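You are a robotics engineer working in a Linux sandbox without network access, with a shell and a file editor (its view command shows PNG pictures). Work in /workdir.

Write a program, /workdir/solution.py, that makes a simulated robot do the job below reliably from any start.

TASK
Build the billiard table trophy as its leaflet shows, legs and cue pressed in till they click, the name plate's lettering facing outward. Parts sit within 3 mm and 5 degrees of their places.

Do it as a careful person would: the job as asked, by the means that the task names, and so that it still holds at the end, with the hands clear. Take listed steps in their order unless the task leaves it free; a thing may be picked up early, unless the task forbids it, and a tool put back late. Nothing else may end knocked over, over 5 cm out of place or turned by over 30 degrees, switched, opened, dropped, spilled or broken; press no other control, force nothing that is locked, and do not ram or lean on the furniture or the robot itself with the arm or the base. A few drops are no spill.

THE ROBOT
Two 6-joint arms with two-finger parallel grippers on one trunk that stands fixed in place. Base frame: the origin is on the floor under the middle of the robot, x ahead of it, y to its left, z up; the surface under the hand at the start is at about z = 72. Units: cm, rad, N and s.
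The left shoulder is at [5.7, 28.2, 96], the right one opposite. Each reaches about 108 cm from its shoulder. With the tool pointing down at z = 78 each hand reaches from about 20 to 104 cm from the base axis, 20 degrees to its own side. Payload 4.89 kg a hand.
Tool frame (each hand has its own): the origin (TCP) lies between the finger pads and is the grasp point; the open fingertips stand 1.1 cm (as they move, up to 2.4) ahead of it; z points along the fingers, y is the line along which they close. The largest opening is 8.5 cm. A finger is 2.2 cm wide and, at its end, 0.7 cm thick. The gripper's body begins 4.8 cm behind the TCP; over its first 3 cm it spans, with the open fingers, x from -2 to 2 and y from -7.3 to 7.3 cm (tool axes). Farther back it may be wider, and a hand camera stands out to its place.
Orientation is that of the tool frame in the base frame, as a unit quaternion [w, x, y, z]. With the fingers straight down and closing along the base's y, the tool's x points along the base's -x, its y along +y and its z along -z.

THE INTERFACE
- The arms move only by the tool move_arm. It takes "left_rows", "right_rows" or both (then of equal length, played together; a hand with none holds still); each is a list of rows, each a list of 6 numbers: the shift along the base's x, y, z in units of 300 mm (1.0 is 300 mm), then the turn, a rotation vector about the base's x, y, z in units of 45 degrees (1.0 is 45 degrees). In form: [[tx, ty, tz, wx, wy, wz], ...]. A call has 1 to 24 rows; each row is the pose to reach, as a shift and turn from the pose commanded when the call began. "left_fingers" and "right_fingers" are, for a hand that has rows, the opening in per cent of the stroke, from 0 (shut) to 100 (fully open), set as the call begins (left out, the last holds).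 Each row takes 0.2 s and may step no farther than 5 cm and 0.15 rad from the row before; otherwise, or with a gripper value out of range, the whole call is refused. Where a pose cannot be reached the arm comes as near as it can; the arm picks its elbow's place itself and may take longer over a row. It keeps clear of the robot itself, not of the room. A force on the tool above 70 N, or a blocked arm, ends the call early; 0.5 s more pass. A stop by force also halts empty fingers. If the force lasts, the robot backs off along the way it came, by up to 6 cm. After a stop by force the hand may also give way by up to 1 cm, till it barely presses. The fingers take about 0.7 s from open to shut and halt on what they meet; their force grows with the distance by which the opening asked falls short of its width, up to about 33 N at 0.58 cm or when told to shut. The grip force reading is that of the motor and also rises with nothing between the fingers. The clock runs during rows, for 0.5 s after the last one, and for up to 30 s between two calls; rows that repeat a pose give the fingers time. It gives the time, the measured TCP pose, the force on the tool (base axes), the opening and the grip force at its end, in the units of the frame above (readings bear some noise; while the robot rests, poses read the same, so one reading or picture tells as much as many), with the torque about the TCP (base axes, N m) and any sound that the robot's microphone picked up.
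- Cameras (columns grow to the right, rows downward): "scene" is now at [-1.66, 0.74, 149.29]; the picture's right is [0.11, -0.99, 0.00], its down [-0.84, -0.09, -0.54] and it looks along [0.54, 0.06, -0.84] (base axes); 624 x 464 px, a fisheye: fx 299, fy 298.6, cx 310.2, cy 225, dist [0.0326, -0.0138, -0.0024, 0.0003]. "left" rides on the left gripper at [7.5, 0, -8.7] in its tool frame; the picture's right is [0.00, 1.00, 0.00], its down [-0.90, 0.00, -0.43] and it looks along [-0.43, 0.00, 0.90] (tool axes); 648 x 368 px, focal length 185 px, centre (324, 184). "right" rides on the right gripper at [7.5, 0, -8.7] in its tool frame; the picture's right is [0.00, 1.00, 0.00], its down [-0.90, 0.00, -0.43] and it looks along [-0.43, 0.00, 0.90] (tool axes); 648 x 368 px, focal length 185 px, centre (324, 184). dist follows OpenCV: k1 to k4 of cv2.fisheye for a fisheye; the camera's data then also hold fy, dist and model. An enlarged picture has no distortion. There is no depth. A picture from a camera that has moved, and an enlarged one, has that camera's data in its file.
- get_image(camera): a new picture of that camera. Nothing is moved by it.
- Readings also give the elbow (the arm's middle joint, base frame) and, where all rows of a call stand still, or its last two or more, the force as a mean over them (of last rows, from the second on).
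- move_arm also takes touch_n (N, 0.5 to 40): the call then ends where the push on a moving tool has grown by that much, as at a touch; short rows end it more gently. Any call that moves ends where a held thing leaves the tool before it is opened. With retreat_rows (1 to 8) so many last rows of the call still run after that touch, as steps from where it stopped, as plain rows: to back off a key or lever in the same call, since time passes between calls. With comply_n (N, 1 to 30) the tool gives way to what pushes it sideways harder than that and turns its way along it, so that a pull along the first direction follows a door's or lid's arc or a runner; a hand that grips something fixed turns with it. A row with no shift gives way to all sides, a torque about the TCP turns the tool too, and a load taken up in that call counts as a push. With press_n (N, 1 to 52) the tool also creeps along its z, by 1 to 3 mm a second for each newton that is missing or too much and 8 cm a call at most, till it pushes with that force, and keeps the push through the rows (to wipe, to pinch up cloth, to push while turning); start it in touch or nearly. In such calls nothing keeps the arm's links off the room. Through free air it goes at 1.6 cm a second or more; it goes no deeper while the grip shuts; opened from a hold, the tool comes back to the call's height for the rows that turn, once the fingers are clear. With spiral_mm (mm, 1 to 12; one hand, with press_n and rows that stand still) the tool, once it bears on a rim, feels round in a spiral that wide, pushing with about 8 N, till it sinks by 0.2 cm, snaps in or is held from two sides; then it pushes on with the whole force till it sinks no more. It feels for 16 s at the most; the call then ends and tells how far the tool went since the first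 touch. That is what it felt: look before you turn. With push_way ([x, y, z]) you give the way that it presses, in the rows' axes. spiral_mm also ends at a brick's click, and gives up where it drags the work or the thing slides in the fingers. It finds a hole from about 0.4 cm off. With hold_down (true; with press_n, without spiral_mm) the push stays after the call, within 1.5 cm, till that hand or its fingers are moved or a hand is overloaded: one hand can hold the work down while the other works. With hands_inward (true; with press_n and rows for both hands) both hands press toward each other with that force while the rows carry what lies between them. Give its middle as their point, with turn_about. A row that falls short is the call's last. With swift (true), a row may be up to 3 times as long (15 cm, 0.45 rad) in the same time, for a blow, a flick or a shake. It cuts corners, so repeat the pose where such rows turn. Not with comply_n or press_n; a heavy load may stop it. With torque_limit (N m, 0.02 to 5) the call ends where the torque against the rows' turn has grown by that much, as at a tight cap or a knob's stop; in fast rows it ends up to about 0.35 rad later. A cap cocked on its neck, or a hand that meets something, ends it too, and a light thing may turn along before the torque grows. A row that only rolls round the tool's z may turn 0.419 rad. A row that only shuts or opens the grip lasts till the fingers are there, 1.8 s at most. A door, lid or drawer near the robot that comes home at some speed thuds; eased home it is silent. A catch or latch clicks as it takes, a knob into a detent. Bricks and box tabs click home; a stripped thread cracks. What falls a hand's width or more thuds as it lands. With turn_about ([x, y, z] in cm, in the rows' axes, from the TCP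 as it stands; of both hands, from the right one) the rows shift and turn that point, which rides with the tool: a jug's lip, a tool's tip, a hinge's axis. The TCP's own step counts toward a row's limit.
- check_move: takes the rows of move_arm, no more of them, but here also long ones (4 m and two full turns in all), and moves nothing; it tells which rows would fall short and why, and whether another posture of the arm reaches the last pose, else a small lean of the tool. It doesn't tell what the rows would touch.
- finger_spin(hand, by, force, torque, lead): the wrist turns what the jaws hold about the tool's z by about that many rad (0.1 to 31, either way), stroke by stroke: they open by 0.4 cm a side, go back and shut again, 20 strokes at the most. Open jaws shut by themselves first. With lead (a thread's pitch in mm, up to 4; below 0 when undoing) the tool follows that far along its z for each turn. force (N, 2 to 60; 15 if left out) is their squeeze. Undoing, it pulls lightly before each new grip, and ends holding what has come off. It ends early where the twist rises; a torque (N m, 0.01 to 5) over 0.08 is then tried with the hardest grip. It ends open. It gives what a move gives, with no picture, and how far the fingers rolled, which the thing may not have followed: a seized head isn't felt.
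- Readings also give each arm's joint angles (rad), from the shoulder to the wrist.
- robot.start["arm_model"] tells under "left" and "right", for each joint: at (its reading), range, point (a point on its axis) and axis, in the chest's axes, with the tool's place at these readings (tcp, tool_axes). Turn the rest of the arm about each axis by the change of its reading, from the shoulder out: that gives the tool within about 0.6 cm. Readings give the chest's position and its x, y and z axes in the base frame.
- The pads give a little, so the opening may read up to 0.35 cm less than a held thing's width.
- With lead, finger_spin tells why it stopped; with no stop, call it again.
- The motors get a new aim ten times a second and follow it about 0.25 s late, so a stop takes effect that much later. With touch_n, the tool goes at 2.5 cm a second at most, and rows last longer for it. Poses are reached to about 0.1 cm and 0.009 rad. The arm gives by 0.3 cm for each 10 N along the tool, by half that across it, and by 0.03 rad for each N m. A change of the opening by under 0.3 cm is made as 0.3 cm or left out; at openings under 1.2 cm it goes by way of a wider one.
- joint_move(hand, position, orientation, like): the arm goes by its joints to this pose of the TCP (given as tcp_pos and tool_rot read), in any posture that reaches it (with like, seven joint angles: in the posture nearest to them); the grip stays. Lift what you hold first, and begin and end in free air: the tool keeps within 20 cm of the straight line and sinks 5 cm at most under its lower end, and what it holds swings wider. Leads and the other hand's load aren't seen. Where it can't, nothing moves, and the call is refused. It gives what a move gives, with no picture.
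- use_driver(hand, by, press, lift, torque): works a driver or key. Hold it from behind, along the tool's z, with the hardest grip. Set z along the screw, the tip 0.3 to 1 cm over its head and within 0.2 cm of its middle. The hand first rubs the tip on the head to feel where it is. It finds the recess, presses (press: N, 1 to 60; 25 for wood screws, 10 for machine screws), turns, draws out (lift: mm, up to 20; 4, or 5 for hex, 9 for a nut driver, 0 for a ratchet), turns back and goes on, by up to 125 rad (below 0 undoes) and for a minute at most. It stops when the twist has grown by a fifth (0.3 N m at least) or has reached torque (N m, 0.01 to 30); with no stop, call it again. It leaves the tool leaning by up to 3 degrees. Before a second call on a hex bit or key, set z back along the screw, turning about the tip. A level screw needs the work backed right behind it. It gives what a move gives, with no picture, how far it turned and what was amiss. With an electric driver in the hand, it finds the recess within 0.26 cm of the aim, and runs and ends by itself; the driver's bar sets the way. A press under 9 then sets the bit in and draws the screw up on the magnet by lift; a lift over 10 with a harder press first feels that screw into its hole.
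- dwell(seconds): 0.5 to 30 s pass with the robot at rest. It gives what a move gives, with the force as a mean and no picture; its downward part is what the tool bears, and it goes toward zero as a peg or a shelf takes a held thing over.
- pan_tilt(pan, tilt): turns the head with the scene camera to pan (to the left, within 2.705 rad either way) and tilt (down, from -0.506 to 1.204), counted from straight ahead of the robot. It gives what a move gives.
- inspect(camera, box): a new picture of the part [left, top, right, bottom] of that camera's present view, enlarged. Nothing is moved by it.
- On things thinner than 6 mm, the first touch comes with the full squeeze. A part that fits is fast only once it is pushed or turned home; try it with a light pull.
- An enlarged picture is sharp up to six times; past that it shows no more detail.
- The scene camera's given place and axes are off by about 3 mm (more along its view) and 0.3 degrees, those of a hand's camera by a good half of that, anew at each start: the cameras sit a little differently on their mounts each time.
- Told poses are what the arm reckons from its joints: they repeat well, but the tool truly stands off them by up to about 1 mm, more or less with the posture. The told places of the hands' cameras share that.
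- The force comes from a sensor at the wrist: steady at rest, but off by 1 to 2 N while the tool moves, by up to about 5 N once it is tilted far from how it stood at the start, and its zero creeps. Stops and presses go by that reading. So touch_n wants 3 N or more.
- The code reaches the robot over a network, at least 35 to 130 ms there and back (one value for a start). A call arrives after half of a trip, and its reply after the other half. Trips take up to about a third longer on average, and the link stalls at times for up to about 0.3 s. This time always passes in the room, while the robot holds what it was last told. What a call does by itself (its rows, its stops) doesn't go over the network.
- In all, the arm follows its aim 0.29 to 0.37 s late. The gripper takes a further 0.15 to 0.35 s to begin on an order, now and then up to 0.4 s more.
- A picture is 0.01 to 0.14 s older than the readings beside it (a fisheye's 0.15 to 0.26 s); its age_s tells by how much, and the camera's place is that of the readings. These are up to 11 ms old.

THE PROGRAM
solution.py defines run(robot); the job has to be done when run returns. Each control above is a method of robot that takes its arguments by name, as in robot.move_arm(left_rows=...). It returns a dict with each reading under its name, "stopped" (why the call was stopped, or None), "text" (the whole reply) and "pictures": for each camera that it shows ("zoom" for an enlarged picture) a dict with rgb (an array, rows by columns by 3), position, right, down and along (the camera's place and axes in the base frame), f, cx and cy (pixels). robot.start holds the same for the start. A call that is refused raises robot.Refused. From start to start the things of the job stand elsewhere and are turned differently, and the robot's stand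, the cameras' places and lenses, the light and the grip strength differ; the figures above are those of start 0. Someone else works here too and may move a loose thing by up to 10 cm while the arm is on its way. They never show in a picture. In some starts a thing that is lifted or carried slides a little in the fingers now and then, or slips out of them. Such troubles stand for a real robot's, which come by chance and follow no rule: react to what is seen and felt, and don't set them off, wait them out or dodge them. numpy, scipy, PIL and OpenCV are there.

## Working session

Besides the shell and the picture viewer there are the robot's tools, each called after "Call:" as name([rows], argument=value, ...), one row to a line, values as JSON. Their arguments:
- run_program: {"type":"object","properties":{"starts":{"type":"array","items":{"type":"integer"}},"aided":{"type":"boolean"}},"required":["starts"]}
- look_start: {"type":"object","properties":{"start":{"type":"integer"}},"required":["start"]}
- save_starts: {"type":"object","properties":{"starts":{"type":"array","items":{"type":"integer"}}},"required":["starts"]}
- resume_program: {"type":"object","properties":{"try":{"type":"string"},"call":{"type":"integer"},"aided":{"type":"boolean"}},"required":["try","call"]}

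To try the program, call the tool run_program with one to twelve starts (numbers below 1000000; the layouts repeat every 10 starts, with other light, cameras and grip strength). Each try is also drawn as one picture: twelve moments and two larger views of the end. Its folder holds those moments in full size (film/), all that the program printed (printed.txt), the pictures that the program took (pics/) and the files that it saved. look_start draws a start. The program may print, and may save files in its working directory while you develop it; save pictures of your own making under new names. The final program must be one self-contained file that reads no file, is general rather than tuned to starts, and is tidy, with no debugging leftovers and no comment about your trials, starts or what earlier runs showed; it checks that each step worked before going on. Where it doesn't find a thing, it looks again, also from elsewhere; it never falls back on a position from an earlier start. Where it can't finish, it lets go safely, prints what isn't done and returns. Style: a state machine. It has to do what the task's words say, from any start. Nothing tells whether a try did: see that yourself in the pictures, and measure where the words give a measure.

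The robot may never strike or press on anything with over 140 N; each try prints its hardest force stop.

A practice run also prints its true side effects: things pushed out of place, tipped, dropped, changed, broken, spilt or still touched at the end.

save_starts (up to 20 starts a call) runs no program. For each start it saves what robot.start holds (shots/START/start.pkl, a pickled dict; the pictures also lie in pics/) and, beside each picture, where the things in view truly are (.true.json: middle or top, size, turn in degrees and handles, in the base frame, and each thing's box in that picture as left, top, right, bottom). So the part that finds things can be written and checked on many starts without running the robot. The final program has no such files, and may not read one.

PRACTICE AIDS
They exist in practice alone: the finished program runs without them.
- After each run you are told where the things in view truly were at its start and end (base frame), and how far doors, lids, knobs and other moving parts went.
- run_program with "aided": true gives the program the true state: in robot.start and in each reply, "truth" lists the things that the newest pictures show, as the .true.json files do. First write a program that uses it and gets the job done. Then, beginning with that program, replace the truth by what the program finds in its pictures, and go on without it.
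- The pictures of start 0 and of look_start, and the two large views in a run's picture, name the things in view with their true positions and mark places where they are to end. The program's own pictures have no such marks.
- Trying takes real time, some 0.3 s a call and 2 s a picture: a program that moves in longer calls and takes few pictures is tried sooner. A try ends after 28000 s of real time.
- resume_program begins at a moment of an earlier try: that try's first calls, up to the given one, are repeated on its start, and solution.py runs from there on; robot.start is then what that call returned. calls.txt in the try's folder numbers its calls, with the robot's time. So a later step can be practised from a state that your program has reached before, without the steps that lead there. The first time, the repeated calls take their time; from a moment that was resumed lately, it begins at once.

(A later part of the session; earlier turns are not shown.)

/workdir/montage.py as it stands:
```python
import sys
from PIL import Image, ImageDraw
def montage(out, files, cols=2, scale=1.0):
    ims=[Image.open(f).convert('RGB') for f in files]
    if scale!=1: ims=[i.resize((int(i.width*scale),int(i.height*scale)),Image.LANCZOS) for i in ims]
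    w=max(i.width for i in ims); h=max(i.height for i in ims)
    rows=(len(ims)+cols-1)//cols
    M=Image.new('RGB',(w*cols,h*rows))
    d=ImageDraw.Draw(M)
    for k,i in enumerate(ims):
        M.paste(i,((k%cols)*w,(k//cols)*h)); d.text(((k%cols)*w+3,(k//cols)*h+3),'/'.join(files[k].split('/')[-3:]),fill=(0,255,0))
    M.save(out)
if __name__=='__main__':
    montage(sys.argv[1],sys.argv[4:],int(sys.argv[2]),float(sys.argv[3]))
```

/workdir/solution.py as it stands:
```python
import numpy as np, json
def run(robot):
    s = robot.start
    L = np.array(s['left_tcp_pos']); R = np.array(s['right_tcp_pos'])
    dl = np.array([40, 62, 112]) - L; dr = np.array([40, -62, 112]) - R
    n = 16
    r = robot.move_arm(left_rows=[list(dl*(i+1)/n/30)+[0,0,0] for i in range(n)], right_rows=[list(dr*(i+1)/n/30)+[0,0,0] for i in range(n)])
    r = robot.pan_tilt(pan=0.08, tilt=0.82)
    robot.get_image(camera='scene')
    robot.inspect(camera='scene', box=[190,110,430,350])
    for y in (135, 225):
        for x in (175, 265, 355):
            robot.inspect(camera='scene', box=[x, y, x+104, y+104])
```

Call:
run_program(starts=[0,1,2,3,4,5,6,7,8,9], aided=true)

```text
start 0: the program ran to its end; ended at 6 s after 10 calls; force stops 0; side effects: none; picture: runs/005_start0/film.png
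truly, at the start (base frame, cm): marble trophy plinth middle [69.5, 10.7, 73.3], turned -89.0 degrees; pinned trophy beam middle [50.9, -12.8, 73.9], turned 172.0 degrees; end slate middle [85.8, 18.6, 72.4], turned -85.0 degrees; short cushion rail middle [89.7, -15.3, 72.7], turned -171.0 degrees; long cushion rail middle [83.2, -15.6, 72.7], turned -84.0 degrees; pinned trophy beam middle [51.3, -0.5, 73.9], turned 47.0 degrees; end slate middle [85.1, -0.7, 72.4], turned -91.0 degrees; short cushion rail middle [65.1, -10.2, 72.7], turned -162.0 degrees; long cushion rail middle [75.2, -16.2, 72.7], turned -108.0 degrees; middle slate middle [85.0, 9.7, 72.4], turned -90.0 degrees; white trophy ball middle [56.3, 18.4, 73.1], turned 32.0 degrees; red trophy ball middle [87.3, 47.1, 73.1], turned -170.0 degrees; yellow trophy ball middle [75.9, 29.5, 74.9], turned -114.0 degrees; brass name plate middle [79.8, 32.5, 74.3], turned -90.0 degrees; turned trophy leg middle [64.4, 42.7, 73.1], turned 62.0 degrees; turned trophy leg middle [49.3, 32.4, 73.1], turned 145.0 degrees
truly, at the end (base frame, cm): marble trophy plinth middle [69.5, 10.7, 73.3], turned -89.0 degrees; pinned trophy beam middle [50.9, -12.8, 73.9], turned 172.0 degrees; end slate middle [85.8, 18.6, 72.4], turned -85.0 degrees; short cushion rail middle [89.7, -15.3, 72.7], turned -171.0 degrees; long cushion rail middle [83.2, -15.6, 72.7], turned -84.0 degrees; pinned trophy beam middle [51.3, -0.5, 73.9], turned 47.0 degrees; end slate middle [85.1, -0.7, 72.4], turned -91.0 degrees; short cushion rail middle [65.1, -10.2, 72.7], turned -162.0 degrees; long cushion rail middle [75.2, -16.2, 72.7], turned -108.0 degrees; middle slate middle [85.0, 9.7, 72.4], turned -90.0 degrees; white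 trophy ball middle [56.3, 18.4, 73.1], turned 32.0 degrees; red trophy ball middle [87.3, 47.1, 73.1], turned -170.0 degrees; yellow trophy ball middle [75.9, 29.5, 74.9], turned -114.0 degrees; brass name plate middle [79.8, 32.5, 74.3], turned -90.0 degrees; turned trophy leg middle [64.4, 42.7, 73.1], turned 62.0 degrees; turned trophy leg middle [49.3, 32.4, 73.1], turned 145.0 degrees

start 1: the program ran to its end; ended at 6 s after 10 calls; force stops 0; side effects: none; picture: runs/005_start1/film.png
truly, at the start (base frame, cm): marble trophy plinth middle [67.2, 4.8, 73.3], turned -93.0 degrees; pinned trophy beam middle [47.7, -2.8, 73.9], turned 87.0 degrees; end slate middle [83.9, 14.9, 72.4], turned -101.0 degrees; short cushion rail middle [89.2, -22.3, 72.7], turned 173.0 degrees; long cushion rail middle [70.7, -19.4, 72.7], turned -99.0 degrees; pinned trophy beam middle [60.8, -21.0, 73.9], turned 114.0 degrees; end slate middle [86.0, -7.8, 72.4], turned -81.0 degrees; short cushion rail middle [82.1, -21.8, 72.7], turned -171.0 degrees; long cushion rail middle [75.9, -19.5, 72.7], turned -90.0 degrees; middle slate middle [85.6, 2.6, 72.4], turned -86.0 degrees; white trophy ball middle [79.1, 3.6, 73.1], turned 110.0 degrees; red trophy ball middle [60.0, 20.3, 73.1], turned 163.0 degrees; yellow trophy ball middle [77.5, 35.0, 74.9], turned 6.0 degrees; brass name plate middle [79.8, 27.5, 74.3], turned -90.0 degrees; turned trophy leg middle [89.7, 21.7, 73.1], turned -90.0 degrees; turned trophy leg middle [91.7, 32.1, 73.1], turned -71.0 degrees
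truly, at the end (base frame, cm): marble trophy plinth middle [67.2, 4.8, 73.3], turned -93.0 degrees; pinned trophy beam middle [47.7, -2.8, 73.9], turned 87.0 degrees; end slate middle [83.9, 14.9, 72.4], turned -101.0 degrees; short cushion rail middle [89.2, -22.3, 72.7], turned 173.0 degrees; long cushion rail middle [70.7, -19.4, 72.7], turned -99.0 degrees; pinned trophy beam middle [60.8, -21.0, 73.9], turned 114.0 degrees; end slate middle [86.0, -7.8, 72.4], turned -81.0 degrees; short cushion rail middle [82.1, -21.8, 72.7], turned -171.0 degrees; long cushion rail middle [75.9, -19.5, 72.7], turned -90.0 degrees; middle slate middle [85.6, 2.6, 72.4], turned -86.0 degrees; white trophy ball middle [79.1, 3.6, 73.1], turned 110.0 degrees; red trophy ball middle [60.0, 20.3, 73.1], turned 163.0 degrees; yellow trophy ball middle [77.5, 35.0, 74.9], turned 6.0 degrees; brass name plate middle [79.8, 27.5, 74.3], turned -90.0 degrees; turned trophy leg middle [89.7, 21.7, 73.1], turned -90.0 degrees; turned trophy leg middle [91.7, 32.1, 73.1], turned -71.0 degrees

start 2: the program ran to its end; ended at 6 s after 10 calls; force stops 0; side effects: none; picture: runs/005_start2/film.png
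truly, at the start (base frame, cm): marble trophy plinth middle [63.2, -0.3, 73.3], turned -90.0 degrees; pinned trophy beam middle [42.4, -0.3, 73.9], turned -103.0 degrees; end slate middle [79.3, 8.7, 72.4], turned -100.0 degrees; short cushion rail middle [76.8, -26.4, 72.7], turned 10.0 degrees; long cushion rail middle [63.8, -26.2, 72.7], turned -91.0 degrees; pinned trophy beam middle [50.2, -25.2, 73.9], turned -80.0 degrees; end slate middle [80.1, -12.1, 72.4], turned -91.0 degrees; short cushion rail middle [86.9, -27.9, 72.7], turned 164.0 degrees; long cushion rail middle [70.1, -25.6, 72.7], turned -99.0 degrees; middle slate middle [79.8, -2.5, 72.4], turned -88.0 degrees; white trophy ball middle [77.4, 27.7, 74.9], turned 39.0 degrees; red trophy ball middle [83.6, -5.0, 74.0], turned 117.0 degrees; brass name plate middle [77.6, 20.8, 74.3], turned -90.0 degrees; turned trophy leg middle [73.9, 8.1, 74.0], turned -96.0 degrees; turned trophy leg middle [36.9, 14.7, 73.1], turned 136.0 degrees; turned trophy leg middle [45.2, 14.4, 73.1], turned 90.0 degrees
truly, at the end (base frame, cm): marble trophy plinth middle [63.2, -0.3, 73.3], turned -90.0 degrees; pinned trophy beam middle [42.4, -0.3, 73.9], turned -103.0 degrees; end slate middle [79.3, 8.7, 72.4], turned -100.0 degrees; short cushion rail middle [76.8, -26.4, 72.7], turned 10.0 degrees; long cushion rail middle [63.8, -26.2, 72.7], turned -91.0 degrees; pinned trophy beam middle [50.2, -25.2, 73.9], turned -80.0 degrees; end slate middle [80.1, -12.1, 72.4], turned -91.0 degrees; short cushion rail middle [86.9, -27.9, 72.7], turned 164.0 degrees; long cushion rail middle [70.1, -25.6, 72.7], turned -99.0 degrees; middle slate middle [79.8, -2.5, 72.4], turned -88.0 degrees; white trophy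 ball middle [77.4, 27.7, 74.9], turned 39.0 degrees; red trophy ball middle [83.6, -5.0, 74.0], turned 117.0 degrees; brass name plate middle [77.6, 20.8, 74.3], turned -90.0 degrees; turned trophy leg middle [73.9, 8.1, 74.0], turned -96.0 degrees; turned trophy leg middle [36.9, 14.7, 73.1], turned 136.0 degrees; turned trophy leg middle [45.2, 14.4, 73.1], turned 90.0 degrees

start 3: the program ran to its end; ended at 6 s after 10 calls; force stops 0; side effects: none; picture: runs/005_start3/film.png
truly, at the start (base frame, cm): marble trophy plinth middle [68.2, 4.7, 73.3], turned -90.0 degrees; pinned trophy beam middle [64.1, -19.3, 73.9], turned -75.0 degrees; end slate middle [85.3, 12.5, 72.4], turned -91.0 degrees; short cushion rail middle [84.2, -16.9, 72.7], turned 69.0 degrees; long cushion rail middle [71.4, -19.7, 72.7], turned -93.0 degrees; pinned trophy beam middle [45.4, -8.2, 73.9], turned 62.0 degrees; end slate middle [83.6, -5.5, 72.4], turned 177.0 degrees; short cushion rail middle [85.3, -26.6, 72.7], turned -154.0 degrees; long cushion rail middle [75.9, -19.5, 72.7], turned -90.0 degrees; middle slate middle [85.0, 4.7, 72.4], turned -90.0 degrees; white trophy ball middle [90.4, 13.7, 74.0], turned 67.0 degrees; red trophy ball middle [86.0, 11.5, 74.0], turned -140.0 degrees; yellow trophy ball middle [79.5, 37.1, 73.1], turned 178.0 degrees; brass name plate middle [80.1, 25.0, 74.3], turned -90.0 degrees; turned trophy leg middle [54.8, 21.2, 73.1], turned -180.0 degrees; turned trophy leg middle [56.3, 6.0, 73.1], turned -53.0 degrees
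truly, at the end (base frame, cm): marble trophy plinth middle [68.2, 4.7, 73.3], turned -90.0 degrees; pinned trophy beam middle [64.1, -19.3, 73.9], turned -75.0 degrees; end slate middle [85.3, 12.5, 72.4], turned -91.0 degrees; short cushion rail middle [84.2, -16.9, 72.7], turned 69.0 degrees; long cushion rail middle [71.4, -19.7, 72.7], turned -93.0 degrees; pinned trophy beam middle [45.4, -8.2, 73.9], turned 62.0 degrees; end slate middle [83.6, -5.5, 72.4], turned 177.0 degrees; short cushion rail middle [85.3, -26.6, 72.7], turned -154.0 degrees; long cushion rail middle [75.9, -19.5, 72.7], turned -90.0 degrees; middle slate middle [85.0, 4.7, 72.4], turned -90.0 degrees; white trophy ball middle [90.4, 13.7, 74.0], turned 67.0 degrees; red trophy ball middle [86.0, 11.5, 74.0], turned -140.0 degrees; yellow trophy ball middle [79.5, 37.1, 73.1], turned 178.0 degrees; brass name plate middle [80.1, 25.0, 74.3], turned -90.0 degrees; turned trophy leg middle [54.8, 21.2, 73.1], turned -180.0 degrees; turned trophy leg middle [56.3, 6.0, 73.1], turned -53.0 degrees

start 4: the program ran to its end; ended at 6 s after 10 calls; force stops 0; side effects: none; picture: runs/005_start4/film.png
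truly, at the start (base frame, cm): marble trophy plinth middle [74.2, -0.3, 73.3], turned -89.0 degrees; pinned trophy beam middle [65.5, -24.5, 73.9], turned -90.0 degrees; end slate middle [90.0, 8.9, 72.4], turned -90.0 degrees; short cushion rail middle [88.4, -28.7, 72.7], turned 6.0 degrees; long cushion rail middle [48.6, -14.0, 72.7], turned -162.0 degrees; pinned trophy beam middle [71.8, -25.7, 73.9], turned 80.0 degrees; end slate middle [90.1, -12.7, 72.4], turned -86.0 degrees; short cushion rail middle [54.7, -26.9, 72.7], turned -11.0 degrees; long cushion rail middle [81.0, -26.0, 72.7], turned -96.0 degrees; middle slate middle [90.2, -2.8, 72.4], turned -88.0 degrees; white trophy ball middle [62.6, 17.9, 73.1], turned -125.0 degrees; red trophy ball middle [93.1, 17.9, 73.1], turned 135.0 degrees; yellow trophy ball middle [90.8, 3.2, 73.1], turned 98.0 degrees; brass name plate middle [84.8, 22.5, 74.3], turned -90.0 degrees; turned trophy leg middle [53.4, 4.0, 73.1], turned 176.0 degrees; turned trophy leg middle [52.2, 13.2, 73.1], turned -174.0 degrees
truly, at the end (base frame, cm): marble trophy plinth middle [74.2, -0.3, 73.3], turned -89.0 degrees; pinned trophy beam middle [65.5, -24.5, 73.9], turned -90.0 degrees; end slate middle [90.0, 8.9, 72.4], turned -90.0 degrees; short cushion rail middle [88.4, -28.7, 72.7], turned 6.0 degrees; long cushion rail middle [48.6, -14.0, 72.7], turned -162.0 degrees; pinned trophy beam middle [71.8, -25.7, 73.9], turned 80.0 degrees; end slate middle [90.1, -12.7, 72.4], turned -86.0 degrees; short cushion rail middle [54.7, -26.9, 72.7], turned -11.0 degrees; long cushion rail middle [81.0, -26.0, 72.7], turned -96.0 degrees; middle slate middle [90.2, -2.8, 72.4], turned -88.0 degrees; white trophy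 ball middle [62.6, 17.9, 73.1], turned -125.0 degrees; red trophy ball middle [93.1, 17.9, 73.1], turned 135.0 degrees; yellow trophy ball middle [90.8, 3.2, 73.1], turned 98.0 degrees; brass name plate middle [84.8, 22.5, 74.3], turned -90.0 degrees; turned trophy leg middle [53.4, 4.0, 73.1], turned 176.0 degrees; turned trophy leg middle [52.2, 13.2, 73.1], turned -174.0 degrees

start 5: the program ran to its end; ended at 6 s after 10 calls; force stops 0; side effects: none; picture: runs/005_start5/film.png
truly, at the start (base frame, cm): marble trophy plinth middle [79.1, 10.9, 73.3], turned -86.0 degrees; pinned trophy beam middle [66.1, -12.0, 73.9], turned 11.0 degrees; end slate middle [95.8, 18.8, 72.4], turned -85.0 degrees; short cushion rail middle [69.2, -20.1, 72.7], turned -91.0 degrees; long cushion rail middle [80.4, -16.9, 72.7], turned -91.0 degrees; pinned trophy beam middle [53.9, -2.2, 73.9], turned 28.0 degrees; end slate middle [95.0, 0.5, 72.4], turned -90.0 degrees; short cushion rail middle [95.9, -10.0, 72.7], turned 66.0 degrees; long cushion rail middle [86.7, -15.2, 72.7], turned -91.0 degrees; middle slate middle [95.4, 8.2, 72.4], turned -88.0 degrees; white trophy ball middle [103.4, 37.0, 73.1], turned -10.0 degrees; red trophy ball middle [60.1, 20.0, 73.1], turned -30.0 degrees; yellow trophy ball middle [83.1, 26.9, 74.9], turned -17.0 degrees; brass name plate middle [91.4, 32.8, 74.3], turned -85.0 degrees; turned trophy leg middle [73.3, 35.6, 75.7], turned -85.0 degrees; turned trophy leg middle [62.0, 12.3, 73.1], turned 94.0 degrees
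truly, at the end (base frame, cm): marble trophy plinth middle [79.1, 10.9, 73.3], turned -86.0 degrees; pinned trophy beam middle [66.1, -12.0, 73.9], turned 11.0 degrees; end slate middle [95.8, 18.8, 72.4], turned -85.0 degrees; short cushion rail middle [69.2, -20.1, 72.7], turned -91.0 degrees; long cushion rail middle [80.4, -16.9, 72.7], turned -91.0 degrees; pinned trophy beam middle [53.9, -2.2, 73.9], turned 28.0 degrees; end slate middle [95.0, 0.5, 72.4], turned -90.0 degrees; short cushion rail middle [95.9, -10.0, 72.7], turned 66.0 degrees; long cushion rail middle [86.7, -15.2, 72.7], turned -91.0 degrees; middle slate middle [95.4, 8.2, 72.4], turned -88.0 degrees; white trophy ball middle [103.4, 37.0, 73.1], turned -10.0 degrees; red trophy ball middle [60.1, 20.0, 73.1], turned -30.0 degrees; yellow trophy ball middle [83.1, 26.9, 74.9], turned -17.0 degrees; brass name plate middle [91.4, 32.8, 74.3], turned -85.0 degrees; turned trophy leg middle [73.3, 35.6, 75.7], turned -85.0 degrees; turned trophy leg middle [62.0, 12.3, 73.1], turned 94.0 degrees

start 6: the program ran to its end; ended at 6 s after 10 calls; force stops 0; side effects: none; picture: runs/005_start6/film.png
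truly, at the start (base frame, cm): marble trophy plinth middle [68.2, -0.3, 73.3], turned -90.0 degrees; pinned trophy beam middle [47.8, -18.8, 73.9], turned -26.0 degrees; end slate middle [83.9, 7.8, 72.4], turned -94.0 degrees; short cushion rail middle [80.6, -23.1, 72.7], turned -3.0 degrees; long cushion rail middle [71.6, -25.0, 72.7], turned -91.0 degrees; pinned trophy beam middle [65.1, -26.2, 73.9], turned -93.0 degrees; end slate middle [84.5, -10.2, 72.4], turned 75.0 degrees; short cushion rail middle [91.3, -31.3, 72.7], turned 126.0 degrees; long cushion rail middle [75.6, -25.5, 72.7], turned -90.0 degrees; middle slate middle [85.3, -0.7, 72.4], turned -91.0 degrees; white trophy ball middle [81.7, -8.7, 74.0], turned -37.0 degrees; red trophy ball middle [51.3, 12.6, 73.1], turned 83.0 degrees; yellow trophy ball middle [75.4, 25.8, 74.9], turned -118.0 degrees; brass name plate middle [79.8, 22.5, 74.3], turned -90.0 degrees; turned trophy leg middle [96.1, 25.9, 73.1], turned -16.0 degrees; turned trophy leg middle [57.2, 18.8, 73.1], turned 138.0 degrees
truly, at the end (base frame, cm): marble trophy plinth middle [68.2, -0.3, 73.3], turned -90.0 degrees; pinned trophy beam middle [47.8, -18.8, 73.9], turned -26.0 degrees; end slate middle [83.9, 7.8, 72.4], turned -94.0 degrees; short cushion rail middle [80.6, -23.1, 72.7], turned -3.0 degrees; long cushion rail middle [71.6, -25.0, 72.7], turned -91.0 degrees; pinned trophy beam middle [65.1, -26.2, 73.9], turned -93.0 degrees; end slate middle [84.5, -10.2, 72.4], turned 75.0 degrees; short cushion rail middle [91.3, -31.3, 72.7], turned 126.0 degrees; long cushion rail middle [75.6, -25.5, 72.7], turned -90.0 degrees; middle slate middle [85.3, -0.7, 72.4], turned -91.0 degrees; white trophy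 ball middle [81.7, -8.7, 74.0], turned -37.0 degrees; red trophy ball middle [51.3, 12.6, 73.1], turned 83.0 degrees; yellow trophy ball middle [75.4, 25.8, 74.9], turned -118.0 degrees; brass name plate middle [79.8, 22.5, 74.3], turned -90.0 degrees; turned trophy leg middle [96.1, 25.9, 73.1], turned -16.0 degrees; turned trophy leg middle [57.2, 18.8, 73.1], turned 138.0 degrees

start 7: the program ran to its end; ended at 6 s after 10 calls; force stops 0; side effects: none; picture: runs/005_start7/film.png
truly, at the start (base frame, cm): marble trophy plinth middle [68.2, -5.3, 73.3], turned -90.0 degrees; pinned trophy beam middle [59.9, -27.9, 73.9], turned -92.0 degrees; end slate middle [85.8, 3.7, 72.4], turned -91.0 degrees; short cushion rail middle [80.1, -28.8, 72.7], turned -2.0 degrees; long cushion rail middle [41.3, -10.4, 72.7], turned -50.0 degrees; pinned trophy beam middle [64.8, -29.4, 73.9], turned -81.0 degrees; end slate middle [84.4, -15.8, 72.4], turned 155.0 degrees; short cushion rail middle [94.0, -32.1, 72.7], turned 87.0 degrees; long cushion rail middle [73.4, -30.0, 72.7], turned 72.0 degrees; middle slate middle [84.1, -4.9, 72.4], turned -87.0 degrees; white trophy ball middle [78.5, -9.0, 73.1], turned 92.0 degrees; red trophy ball middle [88.6, 29.0, 73.1], turned -129.0 degrees; yellow trophy ball middle [51.8, 3.3, 73.1], turned 90.0 degrees; brass name plate middle [79.8, 17.5, 74.3], turned -90.0 degrees; turned trophy leg middle [91.8, 22.1, 73.1], turned 89.0 degrees; turned trophy leg middle [66.3, 8.9, 73.1], turned -111.0 degrees
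truly, at the end (base frame, cm): marble trophy plinth middle [68.2, -5.3, 73.3], turned -90.0 degrees; pinned trophy beam middle [59.9, -27.9, 73.9], turned -92.0 degrees; end slate middle [85.8, 3.7, 72.4], turned -91.0 degrees; short cushion rail middle [80.1, -28.8, 72.7], turned -2.0 degrees; long cushion rail middle [41.3, -10.4, 72.7], turned -50.0 degrees; pinned trophy beam middle [64.8, -29.4, 73.9], turned -81.0 degrees; end slate middle [84.4, -15.8, 72.4], turned 155.0 degrees; short cushion rail middle [94.0, -32.1, 72.7], turned 87.0 degrees; long cushion rail middle [73.4, -30.0, 72.7], turned 72.0 degrees; middle slate middle [84.1, -4.9, 72.4], turned -87.0 degrees; white trophy ball middle [78.5, -9.0, 73.1], turned 92.0 degrees; red trophy ball middle [88.6, 29.0, 73.1], turned -129.0 degrees; yellow trophy ball middle [51.8, 3.3, 73.1], turned 90.0 degrees; brass name plate middle [79.8, 17.5, 74.3], turned -90.0 degrees; turned trophy leg middle [91.8, 22.1, 73.1], turned 89.0 degrees; turned trophy leg middle [66.3, 8.9, 73.1], turned -111.0 degrees

start 8: the program ran to its end; ended at 6 s after 10 calls; force stops 0; side effects: none; picture: runs/005_start8/film.png
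truly, at the start (base frame, cm): marble trophy plinth middle [68.2, 4.7, 73.3], turned -90.0 degrees; pinned trophy beam middle [54.4, -19.6, 73.9], turned -180.0 degrees; end slate middle [86.1, 15.8, 72.4], turned -88.0 degrees; short cushion rail middle [96.4, -22.1, 72.7], turned -86.0 degrees; long cushion rail middle [66.4, -18.5, 72.7], turned -87.0 degrees; pinned trophy beam middle [53.4, -7.5, 73.9], turned 84.0 degrees; end slate middle [85.1, -8.5, 72.4], turned -86.0 degrees; short cushion rail middle [83.8, -26.5, 72.7], turned 64.0 degrees; long cushion rail middle [73.0, -18.3, 72.7], turned -84.0 degrees; middle slate middle [84.8, 4.7, 72.4], turned -84.0 degrees; white trophy ball middle [53.4, 38.8, 73.1], turned -92.0 degrees; red trophy ball middle [83.9, 2.6, 74.0], turned 122.0 degrees; yellow trophy ball middle [79.1, 43.9, 73.1], turned -160.0 degrees; brass name plate middle [79.8, 27.5, 74.3], turned -90.0 degrees; turned trophy leg middle [50.0, 9.8, 73.1], turned -49.0 degrees; turned trophy leg middle [50.9, 17.1, 73.1], turned 16.0 degrees
truly, at the end (base frame, cm): marble trophy plinth middle [68.2, 4.7, 73.3], turned -90.0 degrees; pinned trophy beam middle [54.4, -19.6, 73.9], turned -180.0 degrees; end slate middle [86.1, 15.8, 72.4], turned -88.0 degrees; short cushion rail middle [96.4, -22.1, 72.7], turned -86.0 degrees; long cushion rail middle [66.4, -18.5, 72.7], turned -87.0 degrees; pinned trophy beam middle [53.4, -7.5, 73.9], turned 84.0 degrees; end slate middle [85.1, -8.5, 72.4], turned -86.0 degrees; short cushion rail middle [83.8, -26.5, 72.7], turned 64.0 degrees; long cushion rail middle [73.0, -18.3, 72.7], turned -84.0 degrees; middle slate middle [84.8, 4.7, 72.4], turned -84.0 degrees; white trophy ball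 middle [53.4, 38.8, 73.1], turned -92.0 degrees; red trophy ball middle [83.9, 2.6, 74.0], turned 122.0 degrees; yellow trophy ball middle [79.1, 43.9, 73.1], turned -160.0 degrees; brass name plate middle [79.8, 27.5, 74.3], turned -90.0 degrees; turned trophy leg middle [50.0, 9.8, 73.1], turned -49.0 degrees; turned trophy leg middle [50.9, 17.1, 73.1], turned 16.0 degrees

start 9: the program ran to its end; ended at 6 s after 10 calls; force stops 0; side effects: none; picture: runs/005_start9/film.png
truly, at the start (base frame, cm): marble trophy plinth middle [78.7, 5.4, 73.3], turned -92.0 degrees; pinned trophy beam middle [63.0, -17.0, 73.9], turned -148.0 degrees; end slate middle [95.0, 13.9, 72.4], turned -90.0 degrees; short cushion rail middle [94.9, -7.7, 72.7], turned 165.0 degrees; long cushion rail middle [78.5, -21.4, 72.7], turned -92.0 degrees; pinned trophy beam middle [74.3, -20.0, 73.9], turned -90.0 degrees; end slate middle [58.4, 3.1, 72.4], turned -134.0 degrees; short cushion rail middle [97.6, -22.1, 72.7], turned -158.0 degrees; long cushion rail middle [86.4, -21.1, 72.7], turned -95.0 degrees; middle slate middle [94.8, 2.8, 72.4], turned -87.0 degrees; white trophy ball middle [62.3, 29.3, 73.1], turned 155.0 degrees; red trophy ball middle [98.3, 22.5, 73.1], turned 7.0 degrees; yellow trophy ball middle [61.9, 19.4, 73.1], turned 58.0 degrees; brass name plate middle [89.3, 27.0, 74.3], turned -90.0 degrees; turned trophy leg middle [71.6, 31.4, 75.7], turned -90.0 degrees; turned trophy leg middle [63.4, -2.5, 73.1], turned -48.0 degrees
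truly, at the end (base frame, cm): marble trophy plinth middle [78.7, 5.4, 73.3], turned -92.0 degrees; pinned trophy beam middle [63.0, -17.0, 73.9], turned -148.0 degrees; end slate middle [95.0, 13.9, 72.4], turned -90.0 degrees; short cushion rail middle [94.9, -7.7, 72.7], turned 165.0 degrees; long cushion rail middle [78.5, -21.4, 72.7], turned -92.0 degrees; pinned trophy beam middle [74.3, -20.0, 73.9], turned -90.0 degrees; end slate middle [58.4, 3.1, 72.4], turned -134.0 degrees; short cushion rail middle [97.6, -22.1, 72.7], turned -158.0 degrees; long cushion rail middle [86.4, -21.1, 72.7], turned -95.0 degrees; middle slate middle [94.8, 2.8, 72.4], turned -87.0 degrees; white trophy ball middle [62.3, 29.3, 73.1], turned 155.0 degrees; red trophy ball middle [98.3, 22.5, 73.1], turned 7.0 degrees; yellow trophy ball middle [61.9, 19.4, 73.1], turned 58.0 degrees; brass name plate middle [89.3, 27.0, 74.3], turned -90.0 degrees; turned trophy leg middle [71.6, 31.4, 75.7], turned -90.0 degrees; turned trophy leg middle [63.4, -2.5, 73.1], turned -48.0 degrees
```

```bash
cd /workdir; ls runs/005_start0/pics; cat > devlib.py <<'EOF'
import json, glob, numpy as np, cv2
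from PIL import Image
def load(path):
    p=json.load(open(path[:-4]+'.json'))
    for k in ('position','right','down','along'): p[k]=np.array(p[k],float)
    p['rgb']=np.array(Image.open(path).convert('RGB'))
    return p
def proj(p,X):
    d=np.asarray(X,float)-p['position']
    z=d@p['along']
    return np.stack([p['cx']+p['f']*(d@p['right'])/z, p['cy']+p['f']*(d@p['down'])/z],-1)
def back(p,uv,z):
    uv=np.asarray(uv,float)
    r=p['along']+((uv[...,0:1]-p['cx'])/p['f'])*p['right']+((uv[...,1:2]-p['cy'])/p['f'])*p['down']
    t=(z-p['position'][2])/r[...,2:3]
    return p['position']+t*r
def ortho(pics,x0,x1,y0,y1,z,s):
    xs=np.arange(x1,x0,-1/s); ys=np.arange(y1,y0,-1/s)
    X=np.stack(list(np.meshgrid(xs,ys,indexing='ij'))+[np.full((len(xs),len(ys)),z)],-1)
    out=np.zeros(X.shape,np.uint8)
    for p in pics:
        uv=proj(p,X).astype(np.float32); h,w=p['rgb'].shape[:2]
        m=(uv[...,0]>0)&(uv[...,0]<w-1)&(uv[...,1]>0)&(uv[...,1]<h-1)
        im=cv2.remap(p['rgb'],uv[...,0],uv[...,1],cv2.INTER_LINEAR)
        out[m]=im[m]
    return out
EOF
python3 - <<'EOF'
from devlib import *
for s in range(10):
    pics=[load(f) for f in sorted(glob.glob(f'runs/005_start{s}/pics/*zoom.png'))]
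    im=ortho(pics,32,110,-42,58,72.5,9).copy()
    for x in range(40,110,10): cv2.putText(im,str(x),(0,int((110-x)*9)+4),0,0.4,(0,255,0),1)
    for y in range(-40,58,10): cv2.putText(im,str(y),(int((58-y)*9)-8,695),0,0.4,(0,255,0),1)
    Image.fromarray(im).save(f'v/o{s}.png')
EOF
python3 montage.py v/a.png 2 1 v/o0.png v/o1.png v/o2.png v/o3.png; python3 montage.py v/b.png 2 1 v/o4.png v/o5.png v/o6.png v/o7.png;  python3 montage.py v/c.png 2 1 v/o8.png v/o9.png
```

```text
000_left.json
000_left.png
000_right.json
000_right.png
000_scene.json
000_scene.png
004_scene.json
004_scene.png
005_zoom.json
005_zoom.png
006_zoom.json
006_zoom.png
007_zoom.json
007_zoom.png
008_zoom.json
008_zoom.png
009_zoom.json
009_zoom.png
010_zoom.json
010_zoom.png
011_zoom.json
011_zoom.png
```

View /workdir/v/a.png

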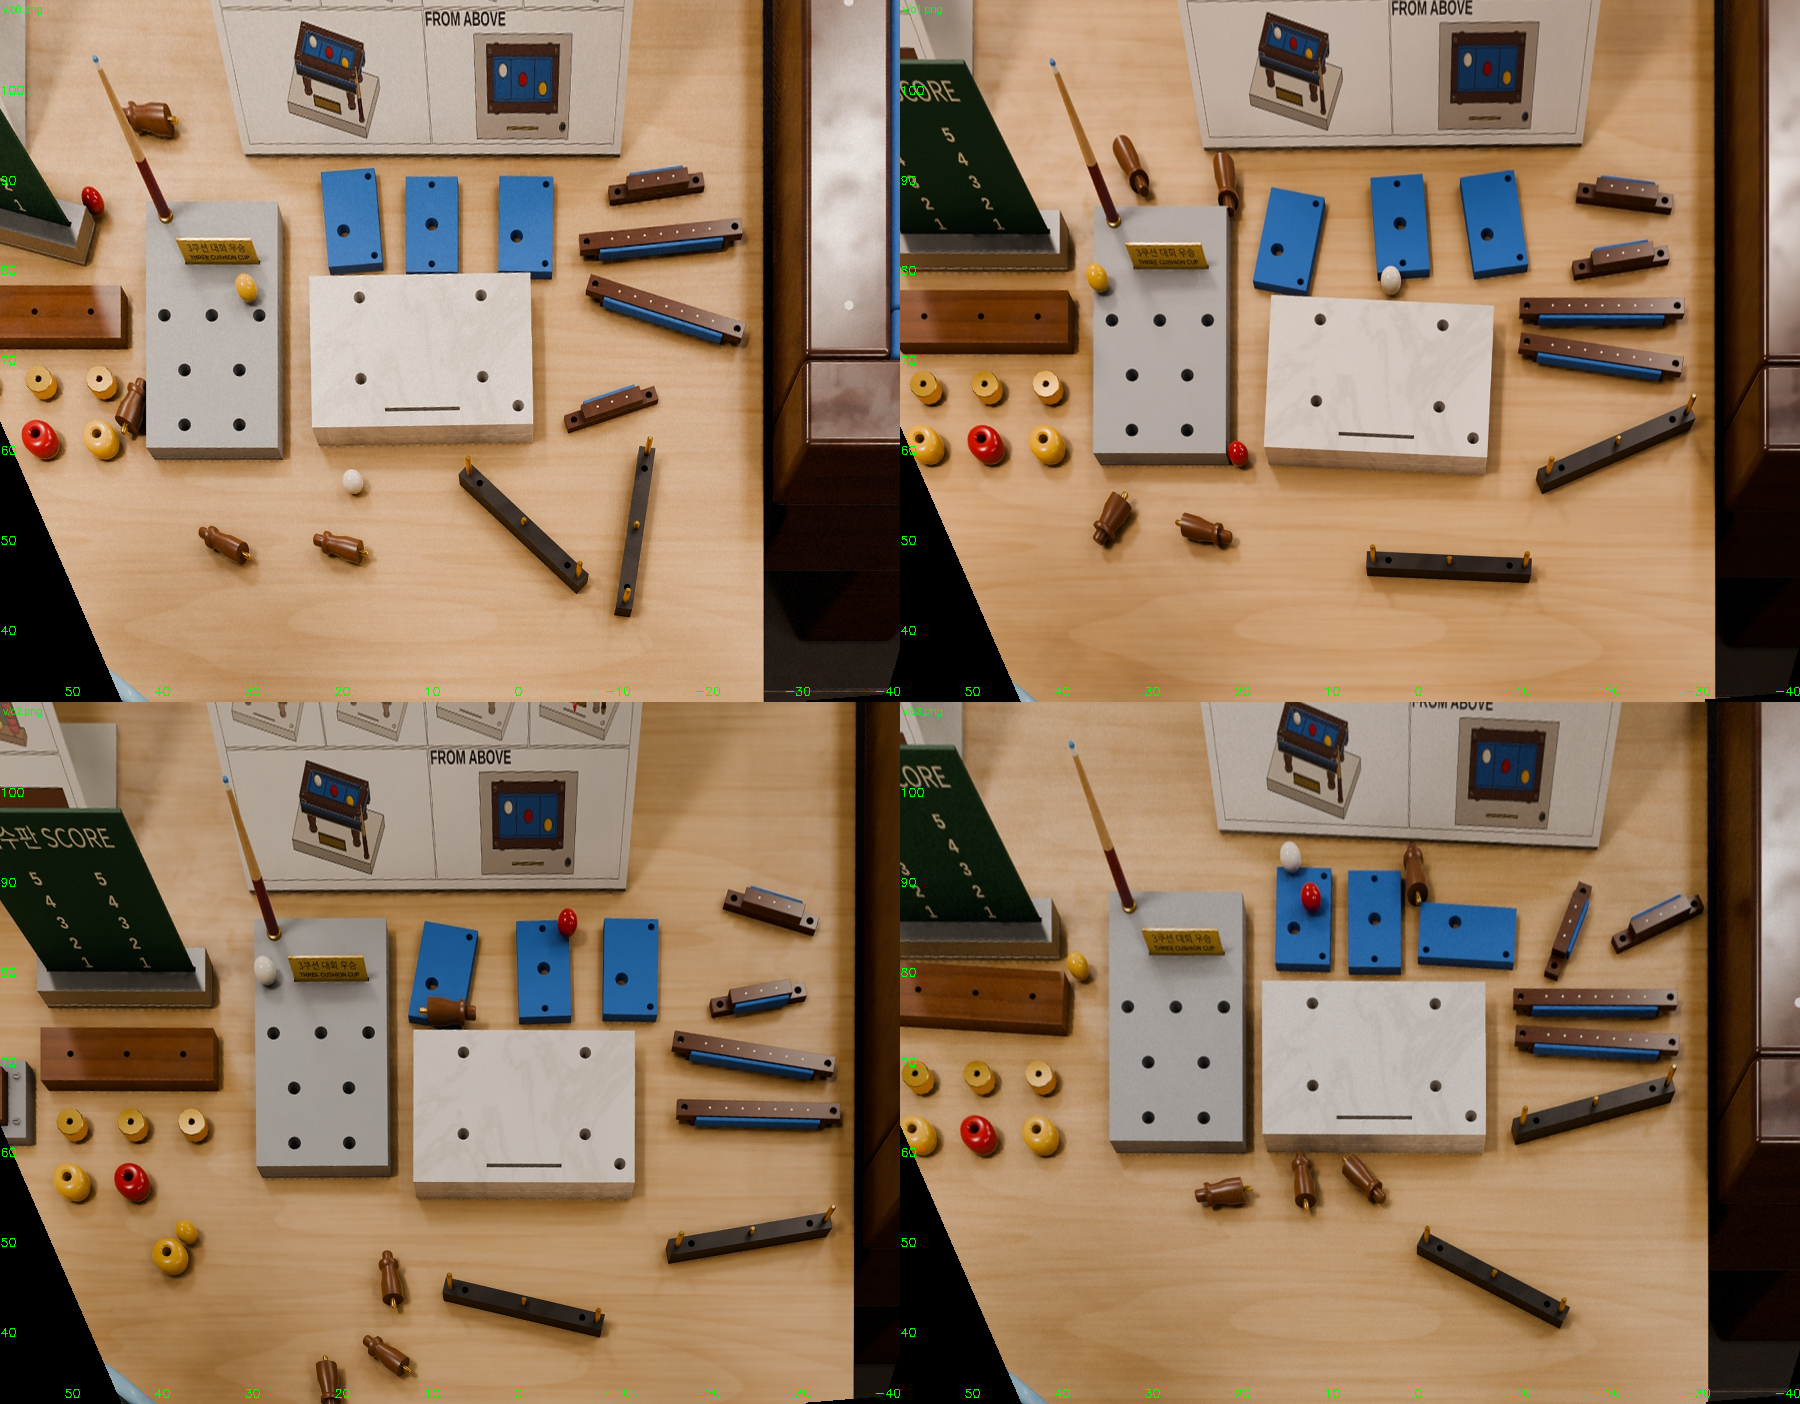

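View /workdir/v/b.png

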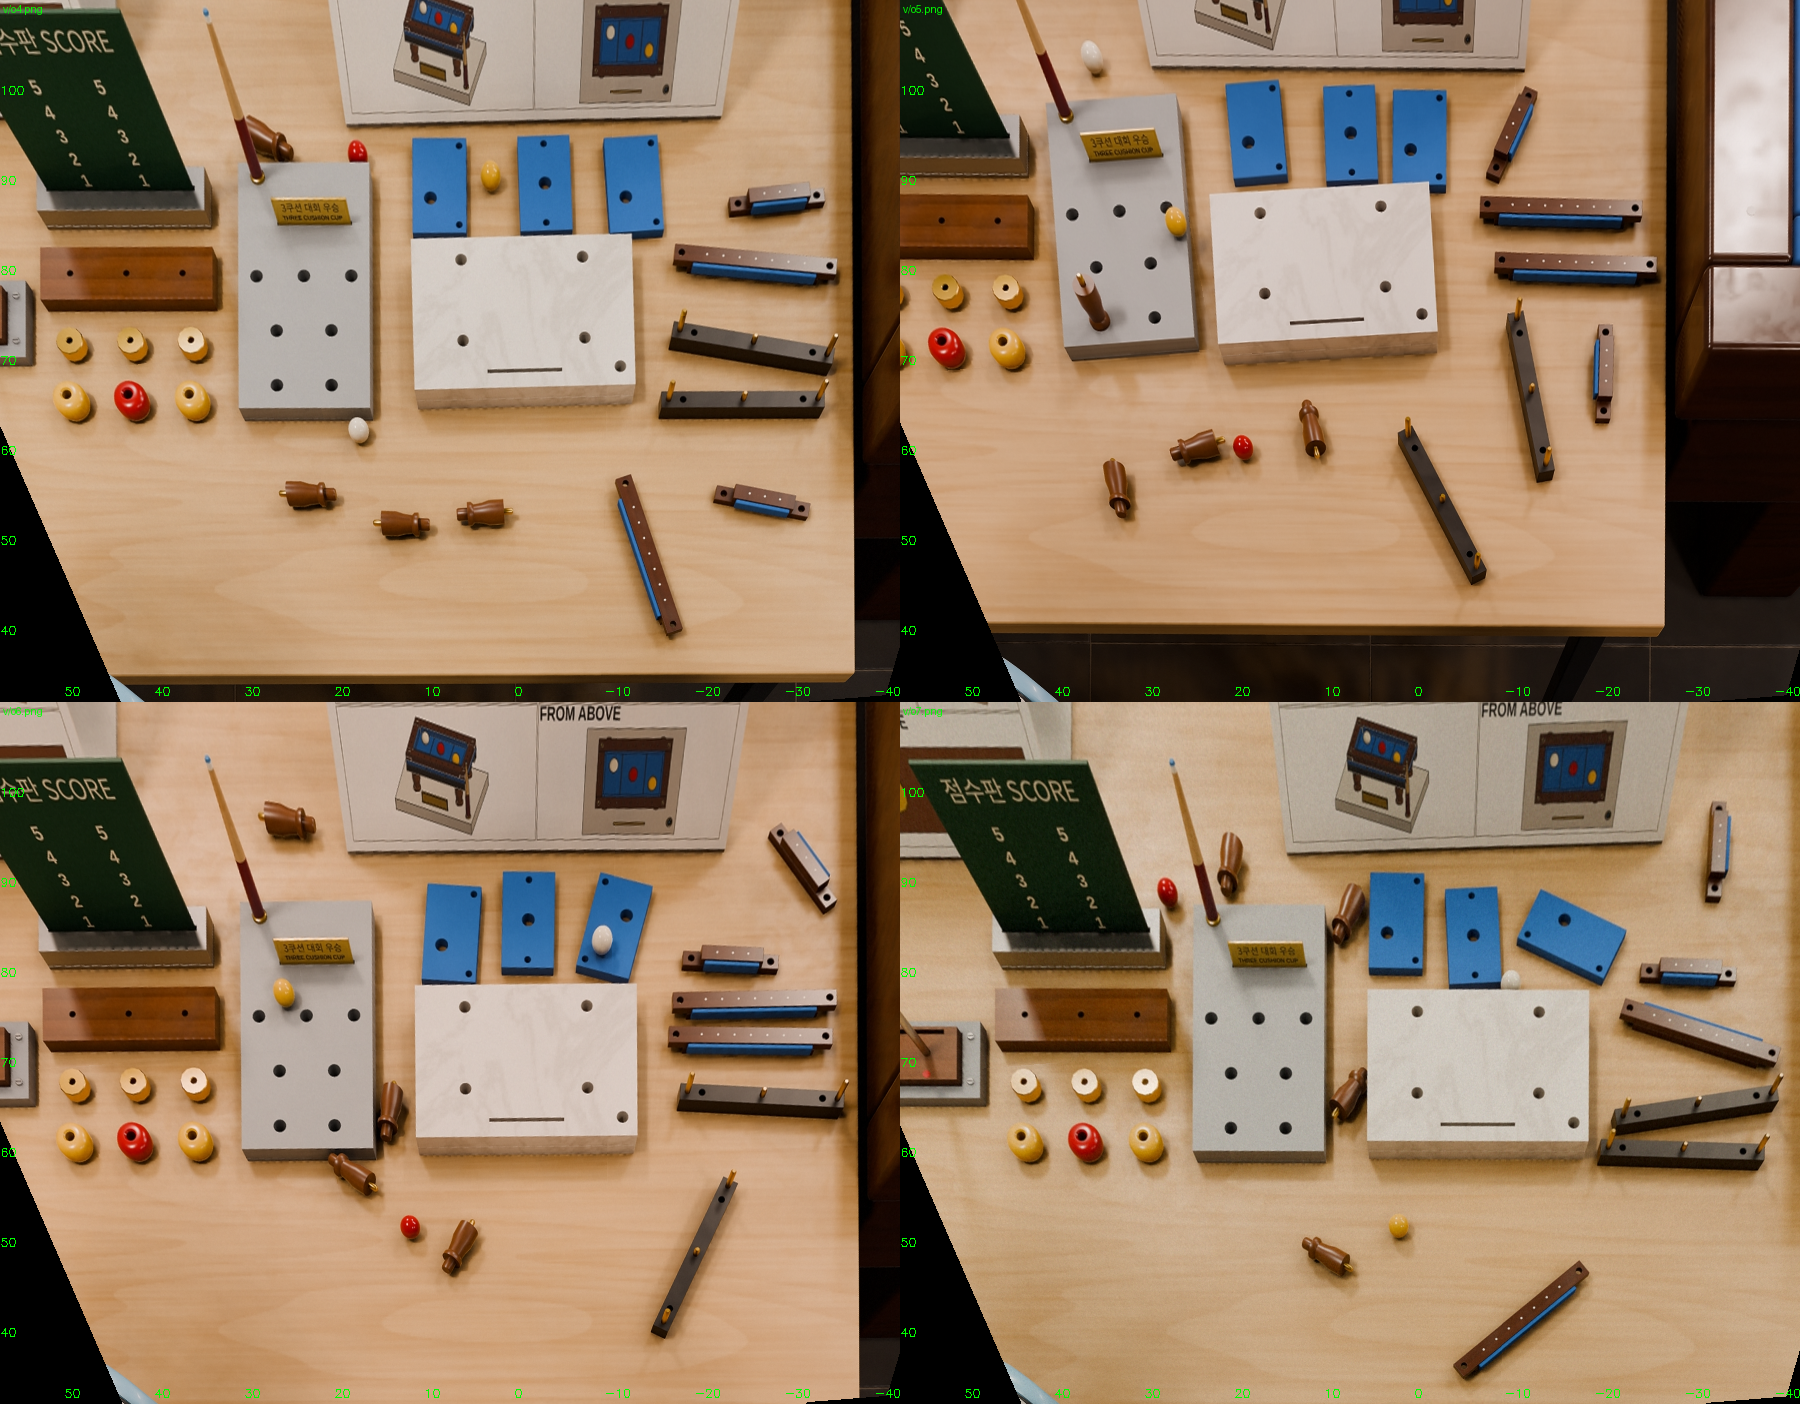

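View /workdir/v/c.png

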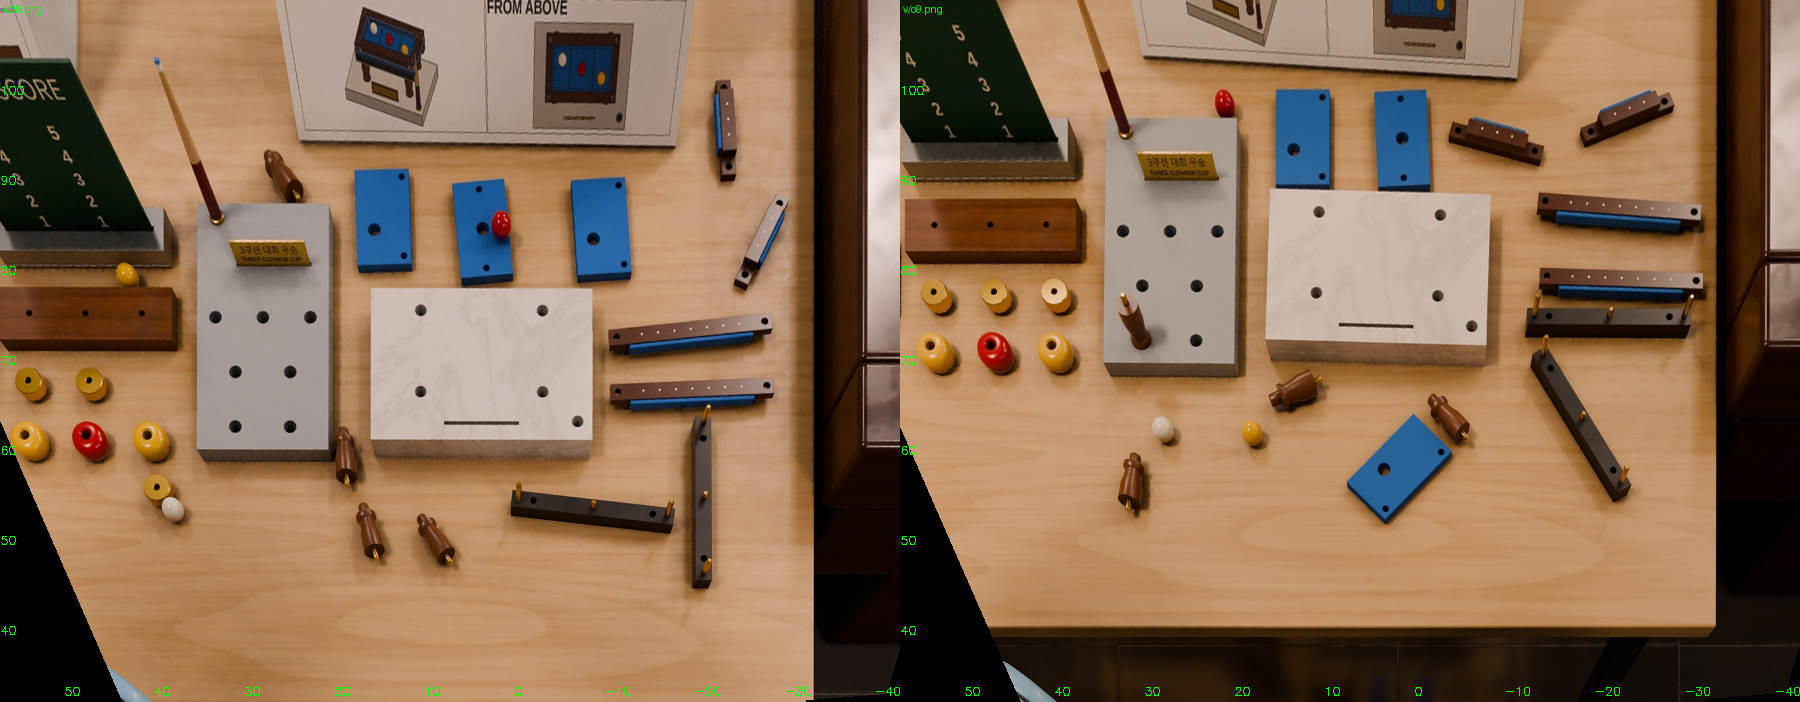

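```bash
cd /workdir
cat > xlib.py <<'EOF'
import numpy as np
from scipy.spatial.transform import Rotation as Rot
DOWN = np.array([[-1.,0,0],[0,1,0],[0,0,-1]])
def rz(a): return Rot.from_rotvec([0,0,np.radians(a)]).as_matrix()
def ry(a): return Rot.from_rotvec([0,np.radians(a),0]).as_matrix()
def rx(a): return Rot.from_rotvec([np.radians(a),0,0]).as_matrix()
class X:
    def __init__(s, robot):
        s.robot=robot; s.r=robot.start
    def pose(s,h):
        q=s.r[h+'_tool_rot']; return np.array(s.r[h+'_tcp_pos']), Rot.from_quat([q[1],q[2],q[3],q[0]]).as_matrix()
    def go(s,h,p,R=None,step=3.5,hold=1,**kw):
        while True:
            p0,R0=s.pose(h)
            if R is None: R=R0
            d=np.array(p,float)-p0; w=Rot.from_matrix(R@R0.T).as_rotvec()
            n=max(1,int(np.ceil(max(np.linalg.norm(d)/step,np.linalg.norm(w)/0.12))))
            m=min(n,24-hold)
            rows=[list(d*(i+1)/n/30)+list(w*(i+1)/n/(np.pi/4)) for i in range(m)]
            rows+= [rows[-1]]*hold
            s.r=s.robot.move_arm(**{h+'_rows':rows},**kw)
            if m==n or s.r['stopped']: break
        return s.r
    def grip(s,h,pc):
        s.r=s.robot.move_arm(**{h+'_rows':[[0]*6],h+'_fingers':pc}); return s.r
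    def zoom(s,h,P,size):
        p,R=s.pose(h)
        q=R.T@(np.array(P,float)-p)-np.array([7.5,0,-8.7])
        z=q@[-.43,0,.903]; u=324+185*q[1]/z; v=184+185*(q@[-.903,0,-.43])/z
        l=int(np.clip(u-size/2,0,648-size)); t=int(np.clip(v-size/2,0,368-size))
        return s.robot.inspect(camera=h,box=[l,t,l+size,t+size])
    def show(s,h,tag=''):
        r=s.r; print(tag,r['time_s'],r[h+'_tcp_pos'],r[h+'_tool_rot'],'F',r[h+'_ft_force'],'T',r[h+'_torque'],'w',r[h+'_gripper_width'],r[h+'_grasp_force'],r['stopped'],{k:v for k,v in r.items() if k not in('text','pictures','truth','stopped','time_s') and not k.startswith(('left','right','chest','head'))})
EOF
cat > exp.py <<'EOF'
def run(robot):
    x=X(robot)
    x.go('right',[45,-55,105],DOWN); x.go('left',[60,25,100],DOWN)
    def views(h,P,size,hh,yaws,tilt=0):
        for a in yaws:
            R=rz(a)@ry(tilt)@DOWN
            p=np.array(P)-R[:,2]*hh
            x.go(h,p,R); x.show(h,str(np.round(p,2)))
            x.zoom(h,P,size)
    views('left',[56.5,32,73],108,7,[0,-80,60])
    robot.get_image(camera='left')
    x.go('left',[60,30,95],DOWN)
    views('left',[71.6,31.4,76],108,9,[0],-40)
    views('left',[71.6,31.4,76],108,9,[0],-60)
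    x.go('left',[65,10,95],DOWN)
    views('left',[78.7,5.4,74.6],250,13,[0,-90,-170])
    x.go('left',[65,10,95],DOWN)
    views('left',[58.4,3.1,72.9],160,8,[0,-90])
    x.go('left',[65,25,100],DOWN)
    views('left',[91,29,77],160,14,[0],-30)
    views('left',[93,33,80],160,14,[0],-50)
    x.go('left',[60,30,100],DOWN); x.go('left',[45,55,105],DOWN)
    x.go('right',[60,-20,100],DOWN)
    views('right',[63,-17,73.5],240,9,[30,120,-60])
    views('right',[63,-17,73.5],240,9,[-60],-35)
    x.go('right',[70,-20,100],DOWN)
    views('right',[82.5,-21,73.4],240,9,[0,90])
    views('right',[82.5,-21,73.4],240,11,[0],-35)
    views('right',[97.6,-22.1,73.4],160,8,[20,100])
    x.go('right',[80,-20,100],DOWN)
    views('right',[94.8,2.8,73],160,10,[0])
    x.go('right',[70,-20,100],DOWN)
EOF
cat xlib.py exp.py > solution.py
```

```text
(no output)
```

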